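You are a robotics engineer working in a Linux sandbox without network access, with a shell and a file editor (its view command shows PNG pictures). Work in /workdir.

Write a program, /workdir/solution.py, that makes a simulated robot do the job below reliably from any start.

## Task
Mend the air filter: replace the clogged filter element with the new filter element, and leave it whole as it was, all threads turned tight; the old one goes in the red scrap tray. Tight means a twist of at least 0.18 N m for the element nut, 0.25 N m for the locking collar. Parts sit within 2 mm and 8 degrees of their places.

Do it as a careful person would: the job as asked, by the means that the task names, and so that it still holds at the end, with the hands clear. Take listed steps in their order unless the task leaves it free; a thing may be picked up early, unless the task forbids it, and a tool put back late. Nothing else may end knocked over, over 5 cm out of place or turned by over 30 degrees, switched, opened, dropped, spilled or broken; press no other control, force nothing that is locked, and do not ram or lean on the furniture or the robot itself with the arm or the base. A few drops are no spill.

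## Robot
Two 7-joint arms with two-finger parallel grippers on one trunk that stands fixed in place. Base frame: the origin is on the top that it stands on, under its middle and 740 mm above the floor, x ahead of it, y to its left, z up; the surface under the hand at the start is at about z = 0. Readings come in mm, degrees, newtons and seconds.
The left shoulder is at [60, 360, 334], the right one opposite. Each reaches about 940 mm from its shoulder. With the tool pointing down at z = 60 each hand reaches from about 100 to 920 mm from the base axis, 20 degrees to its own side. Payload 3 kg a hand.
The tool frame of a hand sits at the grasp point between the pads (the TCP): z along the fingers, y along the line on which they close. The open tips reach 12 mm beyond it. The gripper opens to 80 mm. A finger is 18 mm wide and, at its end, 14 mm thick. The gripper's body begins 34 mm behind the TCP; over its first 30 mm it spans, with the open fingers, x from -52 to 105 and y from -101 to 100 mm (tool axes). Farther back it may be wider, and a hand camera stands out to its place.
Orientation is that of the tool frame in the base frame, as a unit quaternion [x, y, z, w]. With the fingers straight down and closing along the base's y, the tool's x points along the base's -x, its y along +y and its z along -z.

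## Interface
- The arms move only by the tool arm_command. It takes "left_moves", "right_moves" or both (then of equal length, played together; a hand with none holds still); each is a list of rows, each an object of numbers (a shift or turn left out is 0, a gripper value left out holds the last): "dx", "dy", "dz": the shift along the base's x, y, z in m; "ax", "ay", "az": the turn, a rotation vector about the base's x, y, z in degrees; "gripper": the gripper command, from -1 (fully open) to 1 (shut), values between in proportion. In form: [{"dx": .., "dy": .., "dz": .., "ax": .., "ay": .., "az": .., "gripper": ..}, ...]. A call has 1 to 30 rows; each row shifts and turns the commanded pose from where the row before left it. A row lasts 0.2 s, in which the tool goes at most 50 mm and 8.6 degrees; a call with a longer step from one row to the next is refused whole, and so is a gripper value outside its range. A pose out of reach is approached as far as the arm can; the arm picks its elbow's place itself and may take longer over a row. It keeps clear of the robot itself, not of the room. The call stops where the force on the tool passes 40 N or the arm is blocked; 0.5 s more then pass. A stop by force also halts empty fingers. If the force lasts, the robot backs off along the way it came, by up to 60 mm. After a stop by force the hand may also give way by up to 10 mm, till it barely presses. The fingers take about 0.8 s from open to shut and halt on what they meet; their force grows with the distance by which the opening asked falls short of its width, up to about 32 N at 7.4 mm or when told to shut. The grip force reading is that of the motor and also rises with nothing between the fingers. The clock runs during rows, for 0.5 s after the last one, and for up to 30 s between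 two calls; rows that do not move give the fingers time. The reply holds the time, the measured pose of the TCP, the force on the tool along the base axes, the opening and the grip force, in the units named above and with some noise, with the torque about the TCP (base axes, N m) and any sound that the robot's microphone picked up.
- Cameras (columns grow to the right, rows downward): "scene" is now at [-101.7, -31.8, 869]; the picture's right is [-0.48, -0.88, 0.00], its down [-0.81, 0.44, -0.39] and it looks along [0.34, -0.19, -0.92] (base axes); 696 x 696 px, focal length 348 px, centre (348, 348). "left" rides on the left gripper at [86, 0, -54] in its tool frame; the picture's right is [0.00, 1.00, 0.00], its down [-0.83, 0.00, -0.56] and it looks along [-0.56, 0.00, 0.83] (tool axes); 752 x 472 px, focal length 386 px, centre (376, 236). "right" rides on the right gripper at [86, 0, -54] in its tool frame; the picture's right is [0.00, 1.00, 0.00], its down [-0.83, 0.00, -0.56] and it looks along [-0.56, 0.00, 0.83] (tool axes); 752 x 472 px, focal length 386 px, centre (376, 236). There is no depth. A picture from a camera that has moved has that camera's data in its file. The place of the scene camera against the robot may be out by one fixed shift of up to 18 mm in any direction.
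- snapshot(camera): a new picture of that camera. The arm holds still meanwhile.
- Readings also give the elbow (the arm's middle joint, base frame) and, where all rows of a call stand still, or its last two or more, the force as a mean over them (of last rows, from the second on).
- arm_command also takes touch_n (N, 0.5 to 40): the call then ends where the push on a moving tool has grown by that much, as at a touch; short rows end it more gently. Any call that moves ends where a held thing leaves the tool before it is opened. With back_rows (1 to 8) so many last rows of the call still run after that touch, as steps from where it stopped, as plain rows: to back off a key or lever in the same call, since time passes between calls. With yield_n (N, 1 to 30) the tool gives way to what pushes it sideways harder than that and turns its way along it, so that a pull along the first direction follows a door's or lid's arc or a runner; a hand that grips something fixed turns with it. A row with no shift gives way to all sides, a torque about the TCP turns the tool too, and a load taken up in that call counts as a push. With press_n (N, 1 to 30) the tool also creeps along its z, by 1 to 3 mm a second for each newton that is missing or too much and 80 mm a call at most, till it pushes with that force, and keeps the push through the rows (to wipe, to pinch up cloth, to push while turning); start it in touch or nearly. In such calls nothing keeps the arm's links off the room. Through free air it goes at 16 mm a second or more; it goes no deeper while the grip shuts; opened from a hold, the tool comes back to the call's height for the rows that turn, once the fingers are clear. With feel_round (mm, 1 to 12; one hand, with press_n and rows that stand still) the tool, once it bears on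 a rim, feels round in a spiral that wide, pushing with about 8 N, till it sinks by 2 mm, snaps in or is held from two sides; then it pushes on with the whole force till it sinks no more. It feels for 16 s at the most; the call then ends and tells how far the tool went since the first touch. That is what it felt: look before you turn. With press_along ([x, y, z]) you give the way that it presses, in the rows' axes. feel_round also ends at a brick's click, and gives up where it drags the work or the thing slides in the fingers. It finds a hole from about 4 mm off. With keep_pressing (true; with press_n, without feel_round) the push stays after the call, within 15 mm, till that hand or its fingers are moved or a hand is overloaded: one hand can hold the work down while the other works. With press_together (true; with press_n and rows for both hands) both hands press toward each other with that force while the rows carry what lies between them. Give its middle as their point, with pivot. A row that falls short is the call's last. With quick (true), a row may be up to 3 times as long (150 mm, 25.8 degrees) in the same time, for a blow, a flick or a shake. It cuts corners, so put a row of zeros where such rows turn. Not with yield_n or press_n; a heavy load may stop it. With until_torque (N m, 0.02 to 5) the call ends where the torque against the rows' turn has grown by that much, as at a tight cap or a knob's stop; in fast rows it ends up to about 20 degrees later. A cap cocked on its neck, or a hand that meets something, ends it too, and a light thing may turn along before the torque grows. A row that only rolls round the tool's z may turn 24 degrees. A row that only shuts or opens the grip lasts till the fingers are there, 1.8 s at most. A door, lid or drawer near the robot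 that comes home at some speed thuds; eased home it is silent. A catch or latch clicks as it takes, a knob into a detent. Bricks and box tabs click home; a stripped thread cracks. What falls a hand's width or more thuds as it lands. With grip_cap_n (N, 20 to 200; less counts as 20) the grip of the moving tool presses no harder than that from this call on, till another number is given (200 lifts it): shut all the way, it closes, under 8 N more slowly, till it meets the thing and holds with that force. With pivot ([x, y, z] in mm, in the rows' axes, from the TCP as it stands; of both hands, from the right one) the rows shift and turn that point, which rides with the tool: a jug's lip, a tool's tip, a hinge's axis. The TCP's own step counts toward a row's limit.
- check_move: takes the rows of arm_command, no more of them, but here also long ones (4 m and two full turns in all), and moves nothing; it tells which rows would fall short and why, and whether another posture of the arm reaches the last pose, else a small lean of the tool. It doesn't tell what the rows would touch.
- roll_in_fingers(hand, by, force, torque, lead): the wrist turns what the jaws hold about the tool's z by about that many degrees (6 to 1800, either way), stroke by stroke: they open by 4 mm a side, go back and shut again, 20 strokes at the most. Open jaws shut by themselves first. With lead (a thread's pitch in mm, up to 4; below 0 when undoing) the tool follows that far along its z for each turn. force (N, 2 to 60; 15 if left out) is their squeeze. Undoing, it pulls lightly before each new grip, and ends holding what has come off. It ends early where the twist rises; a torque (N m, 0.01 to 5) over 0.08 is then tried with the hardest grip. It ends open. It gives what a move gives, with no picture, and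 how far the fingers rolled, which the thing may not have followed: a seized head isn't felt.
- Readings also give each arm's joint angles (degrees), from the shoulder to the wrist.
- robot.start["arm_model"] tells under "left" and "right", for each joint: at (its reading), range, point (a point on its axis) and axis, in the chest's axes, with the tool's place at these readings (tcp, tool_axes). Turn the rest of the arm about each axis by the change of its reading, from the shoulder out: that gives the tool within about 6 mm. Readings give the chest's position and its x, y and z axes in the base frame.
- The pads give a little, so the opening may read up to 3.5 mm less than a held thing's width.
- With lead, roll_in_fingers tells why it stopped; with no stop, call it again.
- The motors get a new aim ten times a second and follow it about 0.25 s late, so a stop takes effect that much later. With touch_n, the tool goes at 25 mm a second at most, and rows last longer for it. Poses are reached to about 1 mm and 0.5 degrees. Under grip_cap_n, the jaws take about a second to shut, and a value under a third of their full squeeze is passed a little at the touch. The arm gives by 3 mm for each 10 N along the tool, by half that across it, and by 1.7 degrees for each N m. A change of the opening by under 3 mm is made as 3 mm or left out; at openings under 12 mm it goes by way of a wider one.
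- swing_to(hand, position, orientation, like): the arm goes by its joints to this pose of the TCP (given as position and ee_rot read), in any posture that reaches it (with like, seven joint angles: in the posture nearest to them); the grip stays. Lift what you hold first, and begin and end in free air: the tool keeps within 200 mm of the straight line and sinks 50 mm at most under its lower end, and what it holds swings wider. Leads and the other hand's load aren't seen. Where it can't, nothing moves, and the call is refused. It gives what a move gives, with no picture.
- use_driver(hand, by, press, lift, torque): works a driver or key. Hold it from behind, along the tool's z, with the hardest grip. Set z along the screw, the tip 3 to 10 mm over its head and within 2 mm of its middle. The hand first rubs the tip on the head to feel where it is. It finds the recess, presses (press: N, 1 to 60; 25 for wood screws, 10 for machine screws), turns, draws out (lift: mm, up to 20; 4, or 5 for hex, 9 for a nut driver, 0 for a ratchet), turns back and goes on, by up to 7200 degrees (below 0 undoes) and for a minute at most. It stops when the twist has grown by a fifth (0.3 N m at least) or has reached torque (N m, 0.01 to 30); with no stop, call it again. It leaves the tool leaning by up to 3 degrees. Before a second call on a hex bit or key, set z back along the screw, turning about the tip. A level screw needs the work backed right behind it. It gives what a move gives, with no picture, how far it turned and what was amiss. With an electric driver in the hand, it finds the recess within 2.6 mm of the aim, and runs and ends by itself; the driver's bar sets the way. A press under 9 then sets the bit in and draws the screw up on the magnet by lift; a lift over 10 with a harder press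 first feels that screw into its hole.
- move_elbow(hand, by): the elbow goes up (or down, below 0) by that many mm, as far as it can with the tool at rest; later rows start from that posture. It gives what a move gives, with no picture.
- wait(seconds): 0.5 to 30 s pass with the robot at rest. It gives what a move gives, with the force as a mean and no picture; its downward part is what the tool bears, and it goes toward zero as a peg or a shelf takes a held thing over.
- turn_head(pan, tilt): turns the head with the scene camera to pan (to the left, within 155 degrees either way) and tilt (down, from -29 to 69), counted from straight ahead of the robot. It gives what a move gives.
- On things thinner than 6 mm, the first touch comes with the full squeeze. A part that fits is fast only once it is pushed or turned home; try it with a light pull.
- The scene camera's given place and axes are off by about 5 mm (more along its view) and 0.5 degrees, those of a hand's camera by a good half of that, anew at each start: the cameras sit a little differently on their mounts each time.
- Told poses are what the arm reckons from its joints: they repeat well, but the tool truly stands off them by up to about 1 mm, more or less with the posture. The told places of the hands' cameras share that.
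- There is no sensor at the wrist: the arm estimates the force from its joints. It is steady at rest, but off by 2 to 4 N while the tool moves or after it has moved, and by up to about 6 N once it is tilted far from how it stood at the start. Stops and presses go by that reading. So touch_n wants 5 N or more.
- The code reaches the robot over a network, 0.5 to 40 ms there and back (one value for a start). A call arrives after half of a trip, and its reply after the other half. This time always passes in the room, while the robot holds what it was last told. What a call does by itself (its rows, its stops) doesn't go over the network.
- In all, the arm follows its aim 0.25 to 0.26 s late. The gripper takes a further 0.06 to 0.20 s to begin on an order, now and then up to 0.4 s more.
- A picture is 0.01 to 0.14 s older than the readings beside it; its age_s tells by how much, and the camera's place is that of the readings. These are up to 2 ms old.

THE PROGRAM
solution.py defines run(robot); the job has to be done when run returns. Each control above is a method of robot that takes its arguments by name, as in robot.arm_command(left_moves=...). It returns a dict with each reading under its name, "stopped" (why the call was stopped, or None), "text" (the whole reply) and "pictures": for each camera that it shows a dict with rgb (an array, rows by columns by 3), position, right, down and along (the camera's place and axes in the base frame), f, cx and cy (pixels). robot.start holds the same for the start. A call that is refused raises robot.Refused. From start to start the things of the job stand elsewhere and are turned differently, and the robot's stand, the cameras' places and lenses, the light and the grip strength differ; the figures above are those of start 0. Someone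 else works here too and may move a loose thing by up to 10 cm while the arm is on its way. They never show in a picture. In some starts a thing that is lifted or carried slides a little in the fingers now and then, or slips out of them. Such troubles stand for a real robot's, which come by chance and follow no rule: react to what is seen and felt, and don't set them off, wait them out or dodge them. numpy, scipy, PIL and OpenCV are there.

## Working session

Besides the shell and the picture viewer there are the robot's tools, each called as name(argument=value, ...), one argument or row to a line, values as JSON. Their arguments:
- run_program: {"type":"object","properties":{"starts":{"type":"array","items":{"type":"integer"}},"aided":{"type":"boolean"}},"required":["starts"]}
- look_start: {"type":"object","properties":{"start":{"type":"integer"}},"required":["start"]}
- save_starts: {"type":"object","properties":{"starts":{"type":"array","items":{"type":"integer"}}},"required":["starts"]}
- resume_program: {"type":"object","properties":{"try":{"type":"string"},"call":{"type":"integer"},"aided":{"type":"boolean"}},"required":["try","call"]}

Start 0 reads:
time: 0.0
left_position: [408.6, -40.7, 448.9]
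left_ee_rot: [-0.001, 1.0, 0.0, -0.001]
left_ft_force: [0.0, 0.0, 0.0]
left_torque: [0.01, 0.0, 0.01]
left_grip_width: 80.0
left_grasp_force: 0.0
left_joint angles: [40.4, -5.8, 8.1, 108.0, 0.9, 77.8, 48.4]
left_elbow: [90.1, 318.9, 656.9]
right_position: [440.4, -505.0, 362.6]
right_ee_rot: [0.001, 1.0, 0.0, 0.001]
right_ft_force: [0.0, 0.2, -0.1]
right_torque: [-0.03, 0.0, -0.01]
right_grip_width: 80.0
right_grasp_force: 0.1
right_joint angles: [-20.9, -26.0, 0.0, 140.6, 0.0, 65.4, -20.8]
right_elbow: [-0.1, -336.8, 653.9]
chest position: [-0.2, 0.0, 333.9]
chest axes: [[1.0, 0.0004, 0.0], [-0.0004, 1.0, 0.0], [0.0, 0.0, 1.0]]
head pan, tilt: [-28.5, 67.1]
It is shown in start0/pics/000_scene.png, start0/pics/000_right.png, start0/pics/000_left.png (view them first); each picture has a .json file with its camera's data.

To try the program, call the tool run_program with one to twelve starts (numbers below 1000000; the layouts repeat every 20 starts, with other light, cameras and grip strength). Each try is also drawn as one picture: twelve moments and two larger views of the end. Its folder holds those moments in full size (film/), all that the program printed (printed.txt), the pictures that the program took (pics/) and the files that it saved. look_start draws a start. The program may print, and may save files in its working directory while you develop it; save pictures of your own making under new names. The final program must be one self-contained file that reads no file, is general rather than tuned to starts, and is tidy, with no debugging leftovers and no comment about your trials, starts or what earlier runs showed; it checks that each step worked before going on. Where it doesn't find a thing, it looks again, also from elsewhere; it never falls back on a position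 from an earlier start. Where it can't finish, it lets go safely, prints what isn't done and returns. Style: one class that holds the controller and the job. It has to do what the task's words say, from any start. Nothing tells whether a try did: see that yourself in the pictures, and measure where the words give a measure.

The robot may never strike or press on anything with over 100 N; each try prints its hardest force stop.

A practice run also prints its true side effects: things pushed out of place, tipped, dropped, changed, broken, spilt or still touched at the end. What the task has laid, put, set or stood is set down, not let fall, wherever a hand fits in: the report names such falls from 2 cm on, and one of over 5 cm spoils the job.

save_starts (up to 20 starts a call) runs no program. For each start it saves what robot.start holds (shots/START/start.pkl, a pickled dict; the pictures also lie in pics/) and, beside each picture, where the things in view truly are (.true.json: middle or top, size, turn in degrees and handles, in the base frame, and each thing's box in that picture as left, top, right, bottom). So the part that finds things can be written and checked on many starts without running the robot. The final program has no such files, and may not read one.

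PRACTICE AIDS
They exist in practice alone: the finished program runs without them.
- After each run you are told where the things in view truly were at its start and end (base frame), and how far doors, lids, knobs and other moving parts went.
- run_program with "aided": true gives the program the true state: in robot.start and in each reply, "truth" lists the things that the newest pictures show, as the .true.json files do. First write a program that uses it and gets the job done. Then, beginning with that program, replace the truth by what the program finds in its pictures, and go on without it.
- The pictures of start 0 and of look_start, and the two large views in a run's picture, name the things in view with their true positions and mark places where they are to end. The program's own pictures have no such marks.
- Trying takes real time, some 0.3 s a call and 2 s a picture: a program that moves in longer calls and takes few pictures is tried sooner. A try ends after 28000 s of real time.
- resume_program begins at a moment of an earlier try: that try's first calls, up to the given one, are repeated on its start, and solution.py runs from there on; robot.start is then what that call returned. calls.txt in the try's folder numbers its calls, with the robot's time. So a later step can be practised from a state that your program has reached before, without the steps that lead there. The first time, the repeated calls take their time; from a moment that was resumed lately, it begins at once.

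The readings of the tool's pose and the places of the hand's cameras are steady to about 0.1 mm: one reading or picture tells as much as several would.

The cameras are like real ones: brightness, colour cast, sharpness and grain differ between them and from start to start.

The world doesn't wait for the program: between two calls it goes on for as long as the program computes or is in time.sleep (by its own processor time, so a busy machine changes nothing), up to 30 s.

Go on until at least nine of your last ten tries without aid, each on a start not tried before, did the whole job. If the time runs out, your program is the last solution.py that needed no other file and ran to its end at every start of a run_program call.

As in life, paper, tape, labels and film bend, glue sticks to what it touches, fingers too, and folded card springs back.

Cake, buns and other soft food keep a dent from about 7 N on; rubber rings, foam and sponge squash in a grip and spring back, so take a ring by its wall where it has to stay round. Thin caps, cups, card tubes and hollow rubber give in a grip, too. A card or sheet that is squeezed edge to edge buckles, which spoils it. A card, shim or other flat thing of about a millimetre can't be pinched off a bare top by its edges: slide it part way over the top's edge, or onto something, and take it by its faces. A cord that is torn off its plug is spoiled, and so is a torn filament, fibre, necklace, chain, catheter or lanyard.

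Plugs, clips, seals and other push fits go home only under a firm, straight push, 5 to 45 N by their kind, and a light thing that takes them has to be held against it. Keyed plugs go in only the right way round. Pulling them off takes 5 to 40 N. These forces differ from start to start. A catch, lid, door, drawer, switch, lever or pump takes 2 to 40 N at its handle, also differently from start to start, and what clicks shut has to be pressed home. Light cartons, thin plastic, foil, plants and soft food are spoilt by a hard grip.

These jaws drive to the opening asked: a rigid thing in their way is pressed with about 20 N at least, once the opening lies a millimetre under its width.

```bash
cd /workdir; ls -laR . | head -50; cat start0/pics/*.json; nproc; free -g; python3 -V; python3 -m pip list 2>/dev/null
```

```text
.:
total 16
drwxr-xr-x  4 agent agent 4096 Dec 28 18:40 .
drwxr-xr-x 22 root  root  4096 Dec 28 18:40 ..
drwxr-xr-x  2 agent agent 4096 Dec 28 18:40 pics
drwxr-xr-x  3 agent agent 4096 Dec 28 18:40 start0

./pics:
total 8
drwxr-xr-x 2 agent agent 4096 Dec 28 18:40 .
drwxr-xr-x 4 agent agent 4096 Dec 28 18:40 ..

./start0:
total 12
drwxr-xr-x 3 agent agent 4096 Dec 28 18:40 .
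drwxr-xr-x 4 agent agent 4096 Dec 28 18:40 ..
drwxr-xr-x 2 agent agent 4096 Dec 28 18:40 pics

./start0/pics:
total 1516
drwxr-xr-x 2 agent agent   4096 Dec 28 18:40 .
drwxr-xr-x 3 agent agent   4096 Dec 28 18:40 ..
-rw-r--r-- 1 agent agent    191 Jan  1  1970 000_left.json
-rw-r--r-- 1 agent agent 513915 Jan  1  1970 000_left.png
-rw-r--r-- 1 agent agent    194 Jan  1  1970 000_right.json
-rw-r--r-- 1 agent agent 329538 Jan  1  1970 000_right.png
-rw-r--r-- 1 agent agent    197 Jan  1  1970 000_scene.json
-rw-r--r-- 1 agent agent 682742 Jan  1  1970 000_scene.png
{"position": [323.1, -41.3, 503.3], "right": [-0.0006, 1.0, 0.0003], "down": [0.8282, 0.0003, 0.5605], "along": [0.5605, 0.0006, -0.8282], "f": 386.1, "cx": 376.0, "cy": 236.0, "age_s": 0.02}{"position": [353.8, -505.7, 416.5], "right": [0.0026, 1.0, 0.0012], "down": [0.8271, -0.0029, 0.5621], "along": [0.5621, -0.0005, -0.8271], "f": 386.1, "cx": 376.0, "cy": 236.0, "age_s": 0.026}{"position": [-101.7, -31.8, 869.0], "right": [-0.4767, -0.8791, 0.0], "down": [-0.8099, 0.4392, -0.3889], "along": [0.3418, -0.1854, -0.9213], "f": 347.8, "cx": 348.0, "cy": 348.0, "age_s": 0.037}2
               total        used        free      shared  buff/cache   available
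Mem:               3           0           3           0           0           3
Swap:              0           0           0
Python 3.13.15
```

View /workdir/start0/pics/000_scene.png

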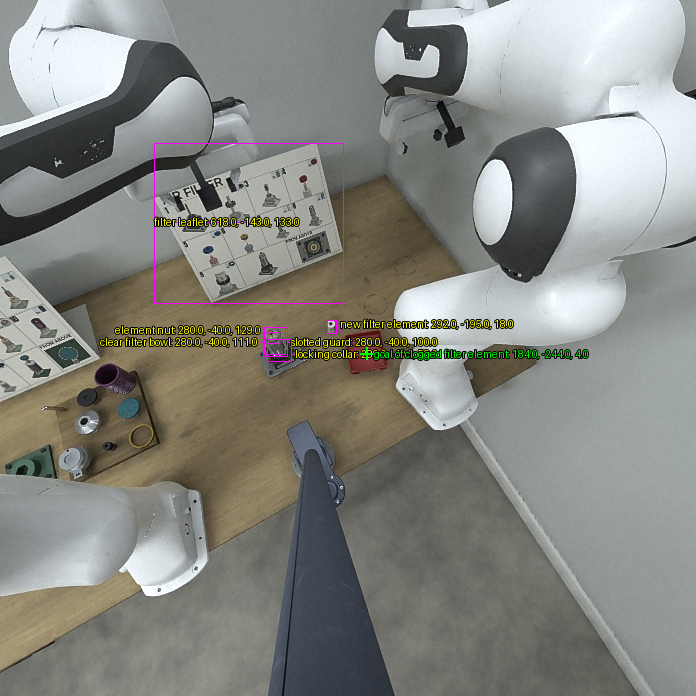

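View /workdir/start0/pics/000_right.png

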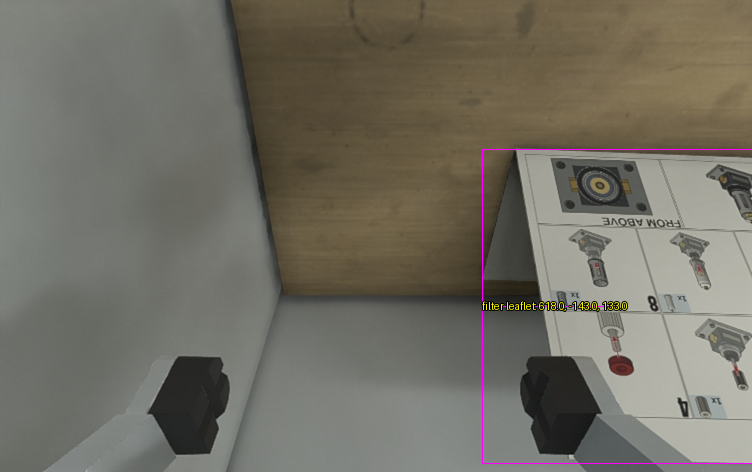

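View /workdir/start0/pics/000_left.png

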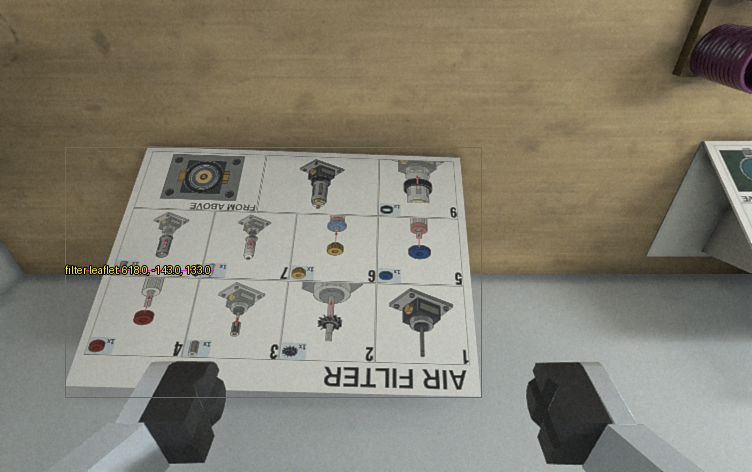

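save_starts(
  starts=[0,1,2,3,4,5,6,7,8,9,10,11,12,13,14,15,16,17,18,19],
)

```text
shots/0: start.pkl, pics/000_scene.true.json, pics/000_right.true.json, pics/000_left.true.json
shots/1: start.pkl, pics/000_scene.true.json, pics/000_right.true.json, pics/000_left.true.json
shots/2: start.pkl, pics/000_scene.true.json, pics/000_right.true.json, pics/000_left.true.json
shots/3: start.pkl, pics/000_scene.true.json, pics/000_right.true.json, pics/000_left.true.json
shots/4: start.pkl, pics/000_scene.true.json, pics/000_right.true.json, pics/000_left.true.json
shots/5: start.pkl, pics/000_scene.true.json, pics/000_right.true.json, pics/000_left.true.json
shots/6: start.pkl, pics/000_scene.true.json, pics/000_right.true.json, pics/000_left.true.json
shots/7: start.pkl, pics/000_scene.true.json, pics/000_right.true.json, pics/000_left.true.json
shots/8: start.pkl, pics/000_scene.true.json, pics/000_right.true.json, pics/000_left.true.json
shots/9: start.pkl, pics/000_scene.true.json, pics/000_right.true.json, pics/000_left.true.json
shots/10: start.pkl, pics/000_scene.true.json, pics/000_right.true.json, pics/000_left.true.json
shots/11: start.pkl, pics/000_scene.true.json, pics/000_right.true.json, pics/000_left.true.json
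shots/12: start.pkl, pics/000_scene.true.json, pics/000_right.true.json, pics/000_left.true.json
shots/13: start.pkl, pics/000_scene.true.json, pics/000_right.true.json, pics/000_left.true.json
shots/14: start.pkl, pics/000_scene.true.json, pics/000_right.true.json, pics/000_left.true.json
shots/15: start.pkl, pics/000_scene.true.json, pics/000_right.true.json, pics/000_left.true.json
shots/16: start.pkl, pics/000_scene.true.json, pics/000_right.true.json, pics/000_left.true.json
shots/17: start.pkl, pics/000_scene.true.json, pics/000_right.true.json, pics/000_left.true.json
shots/18: start.pkl, pics/000_scene.true.json, pics/000_right.true.json, pics/000_left.true.json
shots/19: start.pkl, pics/000_scene.true.json, pics/000_right.true.json, pics/000_left.true.json
```

```bash
cd /workdir; ls -R shots | head -40; cat shots/0/pics/*.true.json; python3 -c "
import pickle
d=pickle.load(open('shots/0/start.pkl','rb'))
for k,v in d.items():
    if k!='pictures': print(k,':',v)
print({k:{a:(b if a!='rgb' else b.shape) for a,b in v.items()} for k,v in d['pictures'].items()})
"; python3 -c "import cv2,scipy,numpy,PIL;print(cv2.__version__,scipy.__version__,numpy.__version__,PIL.__version__)"; python3 -c "import matplotlib"; python3 -c "import sklearn";python3 -c "import torch"
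```

```text
shots:
0
1
10
11
12
13
14
15
16
17
18
19
2
3
4
5
6
7
8
9

shots/0:
pics
start.pkl

shots/0/pics:
000_left.json
000_left.png
000_left.true.json
000_right.json
000_right.png
000_right.true.json
000_scene.json
000_scene.png
000_scene.true.json

shots/1:
pics
start.pkl
{"time_s": 0.0, "things": [{"name": "new filter element", "centre": [292.0, -195.0, 18.0], "size": [24.0, 23.0, 36.0], "yaw": 57.0, "tilt": 0, "foot_top_z": [0.0, 36.0]}, {"name": "clear filter bowl", "centre": [280.0, -40.0, 111.0], "size": [49.0, 49.0, 109.0], "yaw": -90.0, "tilt": 0, "foot_top_z": [56.0, 165.0]}, {"name": "slotted guard", "centre": [280.0, -40.0, 100.0], "size": [50.0, 50.0, 80.0], "yaw": -90.0, "tilt": 0, "foot_top_z": [60.0, 140.0]}, {"name": "element nut", "centre": [280.0, -40.0, 129.0], "size": [26.0, 25.0, 15.0], "yaw": -90.0, "tilt": 0, "foot_top_z": [122.0, 137.0]}, {"name": "locking collar", "centre": [280.0, -40.0, 58.0], "size": [59.0, 59.0, 17.0], "yaw": -90.0, "tilt": 0, "foot_top_z": [50.0, 67.0]}, {"name": "scrap", "top": [184.0, -244.0, 4.0], "size": [94.0, 104.0], "yaw": -109.0}, {"name": "filter leaflet", "centre": [618.0, -143.0, 133.0], "size": [420.0, 193.0, 265.0], "yaw": -92.0, "tilt": 0, "foot_top_z": [0.0, 265.0], "box": [65, 147, 481, 397]}]}{"time_s": 0.0, "things": [{"name": "new filter element", "centre": [292.0, -195.0, 18.0], "size": [24.0, 23.0, 36.0], "yaw": 57.0, "tilt": 0, "foot_top_z": [0.0, 36.0]}, {"name": "clear filter bowl", "centre": [280.0, -40.0, 111.0], "size": [49.0, 49.0, 109.0], "yaw": -90.0, "tilt": 0, "foot_top_z": [56.0, 165.0]}, {"name": "slotted guard", "centre": [280.0, -40.0, 100.0], "size": [50.0, 50.0, 80.0], "yaw": -90.0, "tilt": 0, "foot_top_z": [60.0, 140.0]}, {"name": "element nut", "centre": [280.0, -40.0, 129.0], "size":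 [26.0, 25.0, 15.0], "yaw": -90.0, "tilt": 0, "foot_top_z": [122.0, 137.0]}, {"name": "locking collar", "centre": [280.0, -40.0, 58.0], "size": [59.0, 59.0, 17.0], "yaw": -90.0, "tilt": 0, "foot_top_z": [50.0, 67.0]}, {"name": "scrap", "top": [184.0, -244.0, 4.0], "size": [94.0, 104.0], "yaw": -109.0}, {"name": "filter leaflet", "centre": [618.0, -143.0, 133.0], "size": [420.0, 193.0, 265.0], "yaw": -92.0, "tilt": 0, "foot_top_z": [0.0, 265.0], "box": [482, 149, 752, 463]}]}{"time_s": 0.0, "things": [{"name": "new filter element", "centre": [292.0, -195.0, 18.0], "size": [24.0, 23.0, 36.0], "yaw": 57.0, "tilt": 0, "foot_top_z": [0.0, 36.0], "box": [327, 320, 336, 333]}, {"name": "clear filter bowl", "centre": [280.0, -40.0, 111.0], "size": [49.0, 49.0, 109.0], "yaw": -90.0, "tilt": 0, "foot_top_z": [56.0, 165.0], "box": [264, 327, 285, 354]}, {"name": "slotted guard", "centre": [280.0, -40.0, 100.0], "size": [50.0, 50.0, 80.0], "yaw": -90.0, "tilt": 0, "foot_top_z": [60.0, 140.0], "box": [263, 327, 287, 356]}, {"name": "element nut", "centre": [280.0, -40.0, 129.0], "size": [26.0, 25.0, 15.0], "yaw": -90.0, "tilt": 0, "foot_top_z": [122.0, 137.0], "box": [267, 332, 279, 343]}, {"name": "locking collar", "centre": [280.0, -40.0, 58.0], "size": [59.0, 59.0, 17.0], "yaw": -90.0, "tilt": 0, "foot_top_z": [50.0, 67.0], "box": [267, 339, 291, 361]}, {"name": "scrap", "top": [184.0, -244.0, 4.0], "size": [94.0, 104.0], "yaw": -109.0}, {"name": "filter leaflet", "centre": [618.0, -143.0, 133.0], "size": [420.0, 193.0, 265.0], "yaw": -92.0, "tilt": 0, "foot_top_z": [0.0, 265.0], "box": [154, 143, 343, 303]}]}stopped : None
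text : time: 0.0
left_position: [408.6, -40.7, 448.9]
left_ee_rot: [-0.001, 1.0, 0.0, -0.001]
left_ft_force: [0.0, 0.0, 0.0]
left_torque: [0.01, 0.0, 0.01]
left_grip_width: 80.0
left_grasp_force: 0.0
left_joint angles: [40.4, -5.8, 8.1, 108.0, 0.9, 77.8, 48.4]
left_elbow: [90.1, 318.9, 656.9]
right_position: [440.4, -505.0, 362.6]
right_ee_rot: [0.001, 1.0, 0.0, 0.001]
right_ft_force: [0.0, 0.2, -0.1]
right_torque: [-0.03, 0.0, -0.01]
right_grip_width: 80.0
right_grasp_force: 0.1
right_joint angles: [-20.9, -26.0, 0.0, 140.6, 0.0, 65.4, -20.8]
right_elbow: [-0.1, -336.8, 653.9]
chest position: [-0.2, 0.0, 333.9]
chest axes: [[1.0, 0.0004, 0.0], [-0.0004, 1.0, 0.0], [0.0, 0.0, 1.0]]
head pan, tilt: [-28.5, 67.1]
time : 0.0
left_position : [408.6, -40.7, 448.9]
left_ee_rot : [-0.001, 1.0, 0.0, -0.001]
left_ft_force : [0.0, 0.0, 0.0]
left_torque : [0.01, 0.0, 0.01]
left_grip_width : 80.0
left_grasp_force : 0.0
left_joint angles : [40.4, -5.8, 8.1, 108.0, 0.9, 77.8, 48.4]
left_elbow : [90.1, 318.9, 656.9]
right_position : [440.4, -505.0, 362.6]
right_ee_rot : [0.001, 1.0, 0.0, 0.001]
right_ft_force : [0.0, 0.2, -0.1]
right_torque : [-0.03, 0.0, -0.01]
right_grip_width : 80.0
right_grasp_force : 0.1
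right_joint angles : [-20.9, -26.0, 0.0, 140.6, 0.0, 65.4, -20.8]
right_elbow : [-0.1, -336.8, 653.9]
chest position : [-0.2, 0.0, 333.9]
chest axes : [[1.0, 0.0004, 0.0], [-0.0004, 1.0, 0.0], [0.0, 0.0, 1.0]]
head pan, tilt : [-28.5, 67.1]
arm_model : {'left': {'at': [40.44, -5.78, 8.11, 107.96, 0.88, 77.79, 48.37], 'range': [[-164.0, 164.0], [-99.0, 99.0], [-164.0, 164.0], [6.0, 174.0], [-164.0, 164.0], [-33.0, 179.0], [-209.0, 119.0]], 'point': [[60.0, 360.0, 0.0], [60.0, 360.0, 0.0], [35.8, 380.7, 314.4], [90.1, 319.1, 322.7], [350.2, 24.9, 321.9], [350.2, 24.9, 321.9], [408.6, -40.9, 214.9]], 'axis': [[0.0, 0.0, -1.0], [0.6487, 0.7611, 0.0], [0.0767, -0.0654, -0.9949], [0.7491, 0.6623, 0.0142], [-0.6496, 0.7301, 0.2119], [0.747, 0.6648, -0.0008], [0.0009, 0.0003, 1.0]], 'slides': [False, False, False, False, False, False, False], 'tcp': [408.6, -40.9, 114.9], 'tool_axes': [[-1.0, -0.0007, 0.0009], [-0.0007, 1.0, -0.0003], [-0.0009, -0.0003, -1.0]]}, 'right': {'at': [-20.91, -26.05, -0.03, 140.63, 0.03, 65.37, -20.79], 'range': [[-164.0, 164.0], [-99.0, 99.0], [-164.0, 164.0], [6.0, 174.0], [-164.0, 164.0], [-33.0, 179.0], [-209.0, 119.0]], 'point': [[60.0, -360.0, 0.0], [60.0, -360.0, 0.0], [-69.6, -310.5, 283.9], [-0.4, -337.0, 320.2], [357.8, -473.9, 235.4], [357.8, -473.9, 235.4], [440.1, -505.4, 128.5]], 'axis': [[0.0, 0.0, 1.0], [0.3568, 0.9342, 0.0], [-0.4102, 0.1567, 0.8984], [0.3572, 0.934, 0.0002], [0.8494, -0.3248, -0.416], [0.3574, 0.9339, 0.0007], [0.0009, 0.0004, -1.0]], 'slides': [False, False, False, False, False, False, False], 'tcp': [440.2, -505.3, 28.5], 'tool_axes': [[-1.0, 0.0026, -0.0009], [0.0026, 1.0, 0.0004], [0.0009, 0.0004, -1.0]]}}
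{'scene': {'position': array([-101.7,  -31.8,  869. ]), 'right': array([-0.4767, -0.8791,  0.    ]), 'down': array([-0.8099,  0.4392, -0.3889]), 'along': array([ 0.3418, -0.1854, -0.9213]), 'f': 347.8, 'cx': 348.0, 'cy': 348.0, 'age_s': 0.037, 'rgb': (696, 696, 3)}, 'right': {'position': array([ 353.8, -505.7,  416.5]), 'right': array([0.0026, 1.    , 0.0012]), 'down': array([ 0.8271, -0.0029,  0.5621]), 'along': array([ 5.621e-01, -5.000e-04, -8.271e-01]), 'f': 386.1, 'cx': 376.0, 'cy': 236.0, 'age_s': 0.026, 'rgb': (472, 752, 3)}, 'left': {'position': array([323.1, -41.3, 503.3]), 'right': array([-6.e-04,  1.e+00,  3.e-04]), 'down': array([8.282e-01, 3.000e-04, 5.605e-01]), 'along': array([ 5.605e-01,  6.000e-04, -8.282e-01]), 'f': 386.1, 'cx': 376.0, 'cy': 236.0, 'age_s': 0.02, 'rgb': (472, 752, 3)}}
4.12.0 1.16.1 2.3.5 12.3.0Traceback (most recent call last):
  File "<string>", line 1, in <module>
    import matplotlib
ModuleNotFoundError: No module named 'matplotlib'
Traceback (most recent call last):
  File "<string>", line 1, in <module>
    import sklearn
ModuleNotFoundError: No module named 'sklearn'
Traceback (most recent call last):
  File "<string>", line 1, in <module>
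    import torch
ModuleNotFoundError: No module named 'torch'
```

```bash
cd /workdir; python3 -c "
import pickle,json,cv2,numpy as np
ims=[]
for s in range(20):
    d=pickle.load(open(f'shots/{s}/start.pkl','rb'))
    t=json.load(open(f'shots/{s}/pics/000_scene.true.json'))
    print('---',s,d['left_position'],d['right_position'],d['head pan, tilt'],d['pictures']['scene']['position'],d['pictures']['scene']['f'],d['pictures']['left']['f'], d['chest position'])
    for th in t['things']:
        print('   ',th['name'],th.get('centre',th.get('top')),th['size'],th['yaw'],th.get('foot_top_z'))
    ims.append(d['pictures']['scene']['rgb'])
for k in range(5):
    m=np.vstack([np.hstack(ims[k*4+i*2:k*4+i*2+2]) for i in range(2)])
    cv2.imwrite(f'pics/m{k}.png',m[...,::-1])
"
```

```text
--- 0 [408.6, -40.7, 448.9] [440.4, -505.0, 362.6] [-28.5, 67.1] [-101.7  -31.8  869. ] 347.8 386.1 [-0.2, 0.0, 333.9]
    new filter element [292.0, -195.0, 18.0] [24.0, 23.0, 36.0] 57.0 [0.0, 36.0]
    clear filter bowl [280.0, -40.0, 111.0] [49.0, 49.0, 109.0] -90.0 [56.0, 165.0]
    slotted guard [280.0, -40.0, 100.0] [50.0, 50.0, 80.0] -90.0 [60.0, 140.0]
    element nut [280.0, -40.0, 129.0] [26.0, 25.0, 15.0] -90.0 [122.0, 137.0]
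    locking collar [280.0, -40.0, 58.0] [59.0, 59.0, 17.0] -90.0 [50.0, 67.0]
    scrap [184.0, -244.0, 4.0] [94.0, 104.0] -109.0 None
    filter leaflet [618.0, -143.0, 133.0] [420.0, 193.0, 265.0] -92.0 [0.0, 265.0]
--- 1 [592.8, 126.6, 444.8] [431.8, -306.8, 414.3] [-13.3, 58.3] [-82.3 -18.4 880.2] 278.6 386.1 [-0.1, -0.1, 334.0]
    new filter element [331.0, -35.0, 18.0] [24.0, 23.0, 36.0] -83.0 [0.0, 36.0]
    clear filter bowl [230.0, 10.0, 111.0] [49.0, 49.0, 109.0] -90.0 [56.0, 165.0]
    slotted guard [230.0, 10.0, 100.0] [50.0, 50.0, 80.0] -90.0 [60.0, 140.0]
    element nut [230.0, 10.0, 129.0] [26.0, 25.0, 15.0] -90.0 [122.0, 137.0]
    locking collar [230.0, 10.0, 58.0] [59.0, 59.0, 17.0] -90.0 [50.0, 67.0]
    scrap [225.0, -220.0, 4.0] [94.0, 104.0] -90.0 None
    filter leaflet [492.0, -107.0, 133.0] [420.0, 193.0, 265.0] -89.0 [0.0, 265.0]
--- 2 [482.6, 232.3, 410.7] [516.1, -165.1, 417.2] [-23.7, 68.8] [-101.7  -25.6  867.1] 322.5 386.1 [0.1, 0.0, 334.0]
    new filter element [9.0, -104.0, 18.0] [24.0, 23.0, 36.0] 151.0 [0.0, 36.0]
    clear filter bowl [180.0, 60.0, 111.0] [49.0, 49.0, 109.0] -90.0 [56.0, 165.0]
    slotted guard [180.0, 60.0, 100.0] [50.0, 50.0, 80.0] -90.0 [60.0, 140.0]
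    element nut [180.0, 60.0, 129.0] [26.0, 25.0, 15.0] -90.0 [122.0, 137.0]
    locking collar [180.0, 60.0, 58.0] [59.0, 59.0, 17.0] -90.0 [50.0, 67.0]
    scrap [167.0, -113.0, 4.0] [94.0, 104.0] 69.0 None
    filter leaflet [391.0, 114.0, 133.0] [420.0, 193.0, 265.0] -85.0 [0.0, 265.0]
--- 3 [514.5, 193.5, 436.4] [610.7, -278.5, 363.7] [-3.3, 68.3] [-95.5  -3.7 867.6] 271.5 386.1 [0.0, 0.0, 333.9]
    new filter element [316.0, -78.0, 18.0] [24.0, 23.0, 36.0] 120.0 [0.0, 36.0]
    clear filter bowl [280.0, 10.0, 111.0] [49.0, 49.0, 109.0] -90.0 [56.0, 165.0]
    slotted guard [280.0, 10.0, 100.0] [50.0, 50.0, 80.0] -90.0 [60.0, 140.0]
    element nut [280.0, 10.0, 129.0] [26.0, 25.0, 15.0] -90.0 [122.0, 137.0]
    locking collar [280.0, 10.0, 58.0] [59.0, 59.0, 17.0] -90.0 [50.0, 67.0]
    scrap [173.0, -102.0, 4.0] [94.0, 104.0] -83.0 None
    filter leaflet [478.0, 30.0, 133.0] [420.0, 193.0, 265.0] -91.0 [0.0, 265.0]
    ribbed grip [398.0, 395.0, 54.0] [57.0, 57.0, 76.0] -90.0 [16.0, 92.0]
--- 4 [583.3, 224.5, 377.4] [545.2, -188.4, 396.5] [2.8, 62.7] [-86.7   3.6 874.3] 348.1 386.1 [-0.1, 0.0, 333.9]
    new filter element [228.0, -130.0, 18.0] [24.0, 23.0, 36.0] -81.0 [0.0, 36.0]
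    clear filter bowl [280.0, 60.0, 111.0] [49.0, 49.0, 109.0] -90.0 [56.0, 165.0]
    slotted guard [280.0, 60.0, 100.0] [50.0, 50.0, 80.0] -90.0 [60.0, 140.0]
    element nut [280.0, 60.0, 129.0] [26.0, 25.0, 15.0] -90.0 [122.0, 137.0]
    locking collar [280.0, 60.0, 58.0] [59.0, 59.0, 17.0] -90.0 [50.0, 67.0]
    scrap [326.0, -110.0, 4.0] [94.0, 104.0] -9.0 None
    filter leaflet [559.0, -35.0, 133.0] [420.0, 193.0, 265.0] -104.0 [0.0, 265.0]
    ribbed grip [398.0, 445.0, 54.0] [57.0, 57.0, 76.0] -90.0 [16.0, 92.0]
--- 5 [652.6, 228.3, 424.5] [498.1, -199.5, 431.8] [1.6, 66.2] [-92.1   1.9 870. ] 271.7 386.1 [0.1, -0.0, 334.0]
    new filter element [192.0, 12.0, 18.0] [24.0, 23.0, 36.0] 13.0 [0.0, 36.0]
    clear filter bowl [280.0, 60.0, 111.0] [49.0, 49.0, 109.0] -90.0 [56.0, 165.0]
    slotted guard [280.0, 60.0, 100.0] [50.0, 50.0, 80.0] -90.0 [60.0, 140.0]
    element nut [280.0, 60.0, 129.0] [26.0, 25.0, 15.0] -90.0 [122.0, 137.0]
    locking collar [280.0, 60.0, 58.0] [59.0, 59.0, 17.0] -90.0 [50.0, 67.0]
    scrap [256.0, -153.0, 4.0] [94.0, 104.0] 81.0 None
    filter leaflet [525.0, -33.0, 133.0] [420.0, 193.0, 265.0] -93.0 [0.0, 265.0]
--- 6 [495.4, 203.5, 397.3] [463.7, -142.4, 402.1] [-15.7, 71.2] [-102.6  -16.1  864.5] 288.3 386.1 [-0.2, -0.1, 334.1]
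    new filter element [279.0, -126.0, 18.0] [24.0, 23.0, 36.0] -151.0 [0.0, 36.0]
    clear filter bowl [230.0, 10.0, 111.0] [49.0, 49.0, 109.0] -90.0 [56.0, 165.0]
    slotted guard [230.0, 10.0, 100.0] [50.0, 50.0, 80.0] -90.0 [60.0, 140.0]
    element nut [230.0, 10.0, 129.0] [26.0, 25.0, 15.0] -90.0 [122.0, 137.0]
    locking collar [230.0, 10.0, 58.0] [59.0, 59.0, 17.0] -90.0 [50.0, 67.0]
    scrap [132.0, -18.0, 4.0] [94.0, 104.0] -175.0 None
    filter leaflet [533.0, 13.0, 133.0] [420.0, 193.0, 265.0] -82.0 [0.0, 265.0]
    ribbed grip [348.0, 395.0, 54.0] [57.0, 57.0, 76.0] -90.0 [16.0, 92.0]
--- 7 [504.4, 288.7, 448.5] [606.3, -171.2, 444.1] [5.2, 68.8] [-96.6   5.8 867.1] 296.3 386.1 [-0.0, 0.0, 334.0]
    new filter element [352.0, 51.0, 18.0] [24.0, 23.0, 36.0] -12.0 [0.0, 36.0]
    clear filter bowl [280.0, 60.0, 111.0] [49.0, 49.0, 109.0] -90.0 [56.0, 165.0]
    slotted guard [280.0, 60.0, 100.0] [50.0, 50.0, 80.0] -90.0 [60.0, 140.0]
    element nut [280.0, 60.0, 129.0] [26.0, 25.0, 15.0] -90.0 [122.0, 137.0]
    locking collar [280.0, 60.0, 58.0] [59.0, 59.0, 17.0] -90.0 [50.0, 67.0]
    scrap [169.0, -92.0, 4.0] [94.0, 104.0] 70.0 None
    filter leaflet [554.0, -50.0, 133.0] [420.0, 193.0, 265.0] -91.0 [0.0, 265.0]
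    ribbed grip [398.0, 445.0, 54.0] [57.0, 57.0, 76.0] -90.0 [16.0, 92.0]
--- 8 [560.6, 218.7, 388.8] [627.6, -209.9, 374.2] [5.2, 68.8] [-96.5   5.8 867.1] 343.5 386.1 [-0.1, -0.1, 333.9]
    new filter element [329.0, -103.0, 18.0] [24.0, 23.0, 36.0] -87.0 [0.0, 36.0]
    clear filter bowl [280.0, 60.0, 111.0] [49.0, 49.0, 109.0] -90.0 [56.0, 165.0]
    slotted guard [280.0, 60.0, 100.0] [50.0, 50.0, 80.0] -90.0 [60.0, 140.0]
    element nut [280.0, 60.0, 129.0] [26.0, 25.0, 15.0] -90.0 [122.0, 137.0]
    locking collar [280.0, 60.0, 58.0] [59.0, 59.0, 17.0] -90.0 [50.0, 67.0]
    scrap [148.0, -83.0, 4.0] [94.0, 104.0] 74.0 None
    filter leaflet [529.0, 166.0, 133.0] [420.0, 193.0, 265.0] -72.0 [0.0, 265.0]
    ribbed grip [398.0, 445.0, 54.0] [57.0, 57.0, 76.0] -90.0 [16.0, 92.0]
--- 9 [477.7, 86.2, 437.6] [480.9, -394.1, 389.2] [-21.1, 64.7] [-94.6 -25.3 871.8] 279.2 386.1 [0.1, -0.0, 333.9]
    new filter element [403.0, -134.0, 18.0] [24.0, 23.0, 36.0] -13.0 [0.0, 36.0]
    clear filter bowl [280.0, 10.0, 111.0] [49.0, 49.0, 109.0] -90.0 [56.0, 165.0]
    slotted guard [280.0, 10.0, 100.0] [50.0, 50.0, 80.0] -90.0 [60.0, 140.0]
    element nut [280.0, 10.0, 129.0] [26.0, 25.0, 15.0] -90.0 [122.0, 137.0]
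    locking collar [280.0, 10.0, 58.0] [59.0, 59.0, 17.0] -90.0 [50.0, 67.0]
    scrap [275.0, -220.0, 4.0] [94.0, 104.0] -90.0 None
    filter leaflet [562.0, 86.0, 133.0] [420.0, 193.0, 265.0] -95.0 [0.0, 265.0]
--- 10 [602.6, 37.3, 410.7] [431.7, -487.2, 427.7] [-4.5, 56.8] [-78.2  -6.4 882.4] 326.1 386.1 [-0.0, 0.1, 334.0]
    new filter element [202.0, -73.0, 18.0] [24.0, 23.0, 36.0] 86.0 [0.0, 36.0]
    clear filter bowl [280.0, -40.0, 111.0] [49.0, 49.0, 109.0] -90.0 [56.0, 165.0]
    slotted guard [280.0, -40.0, 100.0] [50.0, 50.0, 80.0] -90.0 [60.0, 140.0]
    element nut [280.0, -40.0, 129.0] [26.0, 25.0, 15.0] -90.0 [122.0, 137.0]
    locking collar [280.0, -40.0, 58.0] [59.0, 59.0, 17.0] -90.0 [50.0, 67.0]
    scrap [275.0, -270.0, 4.0] [94.0, 104.0] -90.0 None
    filter leaflet [520.0, -23.0, 133.0] [420.0, 193.0, 265.0] -86.0 [0.0, 265.0]
--- 11 [604.6, 303.5, 358.1] [518.1, -183.5, 439.9] [3.7, 66.7] [-93.    4.4 869.4] 297.7 386.1 [-0.2, 0.1, 333.9]
    new filter element [190.0, 21.0, 18.0] [24.0, 23.0, 36.0] -126.0 [0.0, 36.0]
    clear filter bowl [280.0, 60.0, 111.0] [49.0, 49.0, 109.0] -90.0 [56.0, 165.0]
    slotted guard [280.0, 60.0, 100.0] [50.0, 50.0, 80.0] -90.0 [60.0, 140.0]
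    element nut [280.0, 60.0, 129.0] [26.0, 25.0, 15.0] -90.0 [122.0, 137.0]
    locking collar [280.0, 60.0, 58.0] [59.0, 59.0, 17.0] -90.0 [50.0, 67.0]
    scrap [340.0, -94.0, 4.0] [94.0, 104.0] 63.0 None
    ribbed grip [398.0, 445.0, 54.0] [57.0, 57.0, 76.0] -90.0 [16.0, 92.0]
    filter leaflet [555.0, 2.0, 133.0] [420.0, 193.0, 265.0] -85.0 [0.0, 265.0]
    backing pad [398.0, 529.0, 20.0] [46.0, 45.0, 32.0] -90.0 [4.0, 36.0]
--- 12 [485.5, 192.0, 446.4] [620.7, -253.1, 405.1] [-8.1, 67.3] [-94.6  -9.3 868.7] 330.3 386.1 [0.0, -0.1, 334.0]
    new filter element [362.0, 67.0, 18.0] [24.0, 23.0, 36.0] -146.0 [0.0, 36.0]
    clear filter bowl [280.0, 60.0, 111.0] [49.0, 49.0, 109.0] -90.0 [56.0, 165.0]
    slotted guard [280.0, 60.0, 100.0] [50.0, 50.0, 80.0] -90.0 [60.0, 140.0]
    element nut [280.0, 60.0, 129.0] [26.0, 25.0, 15.0] -90.0 [122.0, 137.0]
    locking collar [280.0, 60.0, 58.0] [59.0, 59.0, 17.0] -90.0 [50.0, 67.0]
    scrap [213.0, -113.0, 4.0] [94.0, 104.0] -83.0 None
    filter leaflet [542.0, -63.0, 133.0] [420.0, 193.0, 265.0] -84.0 [0.0, 265.0]
--- 13 [633.1, 270.3, 421.5] [498.0, -169.0, 343.7] [18.1, 56.6] [-81.7  25.6 882.7] 280.7 386.1 [-0.0, -0.1, 334.0]
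    new filter element [145.0, 53.0, 18.0] [24.0, 23.0, 36.0] -136.0 [0.0, 36.0]
    clear filter bowl [280.0, 60.0, 111.0] [49.0, 49.0, 109.0] -90.0 [56.0, 165.0]
    slotted guard [280.0, 60.0, 100.0] [50.0, 50.0, 80.0] -90.0 [60.0, 140.0]
    element nut [280.0, 60.0, 129.0] [26.0, 25.0, 15.0] -90.0 [122.0, 137.0]
    locking collar [280.0, 60.0, 58.0] [59.0, 59.0, 17.0] -90.0 [50.0, 67.0]
    scrap [341.0, -56.0, 4.0] [94.0, 104.0] 9.0 None
    filter leaflet [591.0, 92.0, 133.0] [420.0, 193.0, 265.0] -81.0 [0.0, 265.0]
    red scrap tray [341.0, -56.0, 11.0] [100.0, 110.0, 22.0] 9.0 [0.0, 22.0]
--- 14 [520.4, 136.5, 383.3] [598.2, -258.9, 350.2] [-15.1, 65.6] [-93.6 -17.9 870.7] 330.5 386.1 [0.2, -0.0, 334.2]
    new filter element [289.0, -60.0, 18.0] [24.0, 23.0, 36.0] 163.0 [0.0, 36.0]
    clear filter bowl [280.0, 60.0, 111.0] [49.0, 49.0, 109.0] -90.0 [56.0, 165.0]
    slotted guard [280.0, 60.0, 100.0] [50.0, 50.0, 80.0] -90.0 [60.0, 140.0]
    element nut [280.0, 60.0, 129.0] [26.0, 25.0, 15.0] -90.0 [122.0, 137.0]
    locking collar [280.0, 60.0, 58.0] [59.0, 59.0, 17.0] -90.0 [50.0, 67.0]
    scrap [275.0, -170.0, 4.0] [94.0, 104.0] -90.0 None
    filter leaflet [536.0, -1.0, 133.0] [420.0, 193.0, 265.0] -90.0 [0.0, 265.0]
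--- 15 [608.8, 217.9, 357.5] [598.2, -286.5, 343.8] [-8.4, 66.9] [-94.1  -9.8 869.1] 282.7 386.1 [-0.0, 0.0, 334.0]
    new filter element [188.0, 105.0, 18.0] [24.0, 23.0, 36.0] -176.0 [0.0, 36.0]
    clear filter bowl [280.0, 60.0, 111.0] [49.0, 49.0, 109.0] -90.0 [56.0, 165.0]
    slotted guard [280.0, 60.0, 100.0] [50.0, 50.0, 80.0] -90.0 [60.0, 140.0]
    element nut [280.0, 60.0, 129.0] [26.0, 25.0, 15.0] -90.0 [122.0, 137.0]
    locking collar [280.0, 60.0, 58.0] [59.0, 59.0, 17.0] -90.0 [50.0, 67.0]
    scrap [330.0, -102.0, 4.0] [94.0, 104.0] 94.0 None
    filter leaflet [537.0, -75.0, 133.0] [420.0, 193.0, 265.0] -96.0 [0.0, 265.0]
    ribbed grip [398.0, 445.0, 54.0] [57.0, 57.0, 76.0] -90.0 [16.0, 92.0]
--- 16 [644.2, 273.4, 409.6] [521.6, -210.7, 370.4] [1.9, 63.5] [-88.    2.4 873.4] 308.9 386.1 [-0.0, 0.0, 333.9]
    new filter element [378.0, 17.0, 18.0] [24.0, 23.0, 36.0] 26.0 [0.0, 36.0]
    clear filter bowl [280.0, 60.0, 111.0] [49.0, 49.0, 109.0] -90.0 [56.0, 165.0]
    slotted guard [280.0, 60.0, 100.0] [50.0, 50.0, 80.0] -90.0 [60.0, 140.0]
    element nut [280.0, 60.0, 129.0] [26.0, 25.0, 15.0] -90.0 [122.0, 137.0]
    locking collar [280.0, 60.0, 58.0] [59.0, 59.0, 17.0] -90.0 [50.0, 67.0]
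    scrap [295.0, -144.0, 4.0] [94.0, 104.0] 45.0 None
    filter leaflet [574.0, 113.0, 133.0] [420.0, 193.0, 265.0] -101.0 [0.0, 265.0]
    red scrap tray [295.0, -144.0, 11.0] [100.0, 110.0, 22.0] 45.0 [0.0, 22.0]
--- 17 [513.1, 308.6, 428.9] [532.9, -183.2, 369.9] [-6.0, 69.1] [-97.1  -6.6 866.8] 298.7 386.1 [0.1, 0.0, 333.8]
    new filter element [358.0, 24.0, 18.0] [24.0, 23.0, 36.0] 77.0 [0.0, 36.0]
    clear filter bowl [280.0, 60.0, 111.0] [49.0, 49.0, 109.0] -90.0 [56.0, 165.0]
    slotted guard [280.0, 60.0, 100.0] [50.0, 50.0, 80.0] -90.0 [60.0, 140.0]
    element nut [280.0, 60.0, 129.0] [26.0, 25.0, 15.0] -90.0 [122.0, 137.0]
    locking collar [280.0, 60.0, 58.0] [59.0, 59.0, 17.0] -90.0 [50.0, 67.0]
    scrap [147.0, -49.0, 4.0] [94.0, 104.0] -176.0 None
    filter leaflet [542.0, 4.0, 133.0] [420.0, 193.0, 265.0] -75.0 [0.0, 265.0]
    ribbed grip [398.0, 445.0, 54.0] [57.0, 57.0, 76.0] -90.0 [16.0, 92.0]
--- 18 [552.5, 20.9, 431.0] [431.4, -292.8, 359.8] [-19.1, 67.9] [-98.4 -21.3 868.1] 330.1 386.1 [0.0, -0.0, 333.9]
    new filter element [320.0, -123.0, 18.0] [24.0, 23.0, 36.0] 165.0 [0.0, 36.0]
    clear filter bowl [280.0, -40.0, 111.0] [49.0, 49.0, 109.0] -90.0 [56.0, 165.0]
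    slotted guard [280.0, -40.0, 100.0] [50.0, 50.0, 80.0] -90.0 [60.0, 140.0]
    element nut [280.0, -40.0, 129.0] [26.0, 25.0, 15.0] -90.0 [122.0, 137.0]
    locking collar [280.0, -40.0, 58.0] [59.0, 59.0, 17.0] -90.0 [50.0, 67.0]
    scrap [186.0, -128.0, 4.0] [94.0, 104.0] -165.0 None
    filter leaflet [606.0, -79.0, 133.0] [420.0, 193.0, 265.0] -96.0 [0.0, 265.0]
--- 19 [585.3, 196.2, 367.4] [525.1, -296.7, 344.2] [-24.8, 68.8] [-102.2  -26.7  867.1] 353.1 386.1 [-0.0, -0.1, 334.0]
    new filter element [264.0, -88.0, 18.0] [24.0, 23.0, 36.0] 148.0 [0.0, 36.0]
    clear filter bowl [230.0, 10.0, 111.0] [49.0, 49.0, 109.0] -90.0 [56.0, 165.0]
    slotted guard [230.0, 10.0, 100.0] [50.0, 50.0, 80.0] -90.0 [60.0, 140.0]
    element nut [230.0, 10.0, 129.0] [26.0, 25.0, 15.0] -90.0 [122.0, 137.0]
    locking collar [230.0, 10.0, 58.0] [59.0, 59.0, 17.0] -90.0 [50.0, 67.0]
    scrap [114.0, -92.0, 4.0] [94.0, 104.0] -95.0 None
    filter leaflet [453.0, -1.0, 133.0] [420.0, 193.0, 265.0] -102.0 [0.0, 265.0]
    ribbed grip [348.0, 395.0, 54.0] [57.0, 57.0, 76.0] -90.0 [16.0, 92.0]
```

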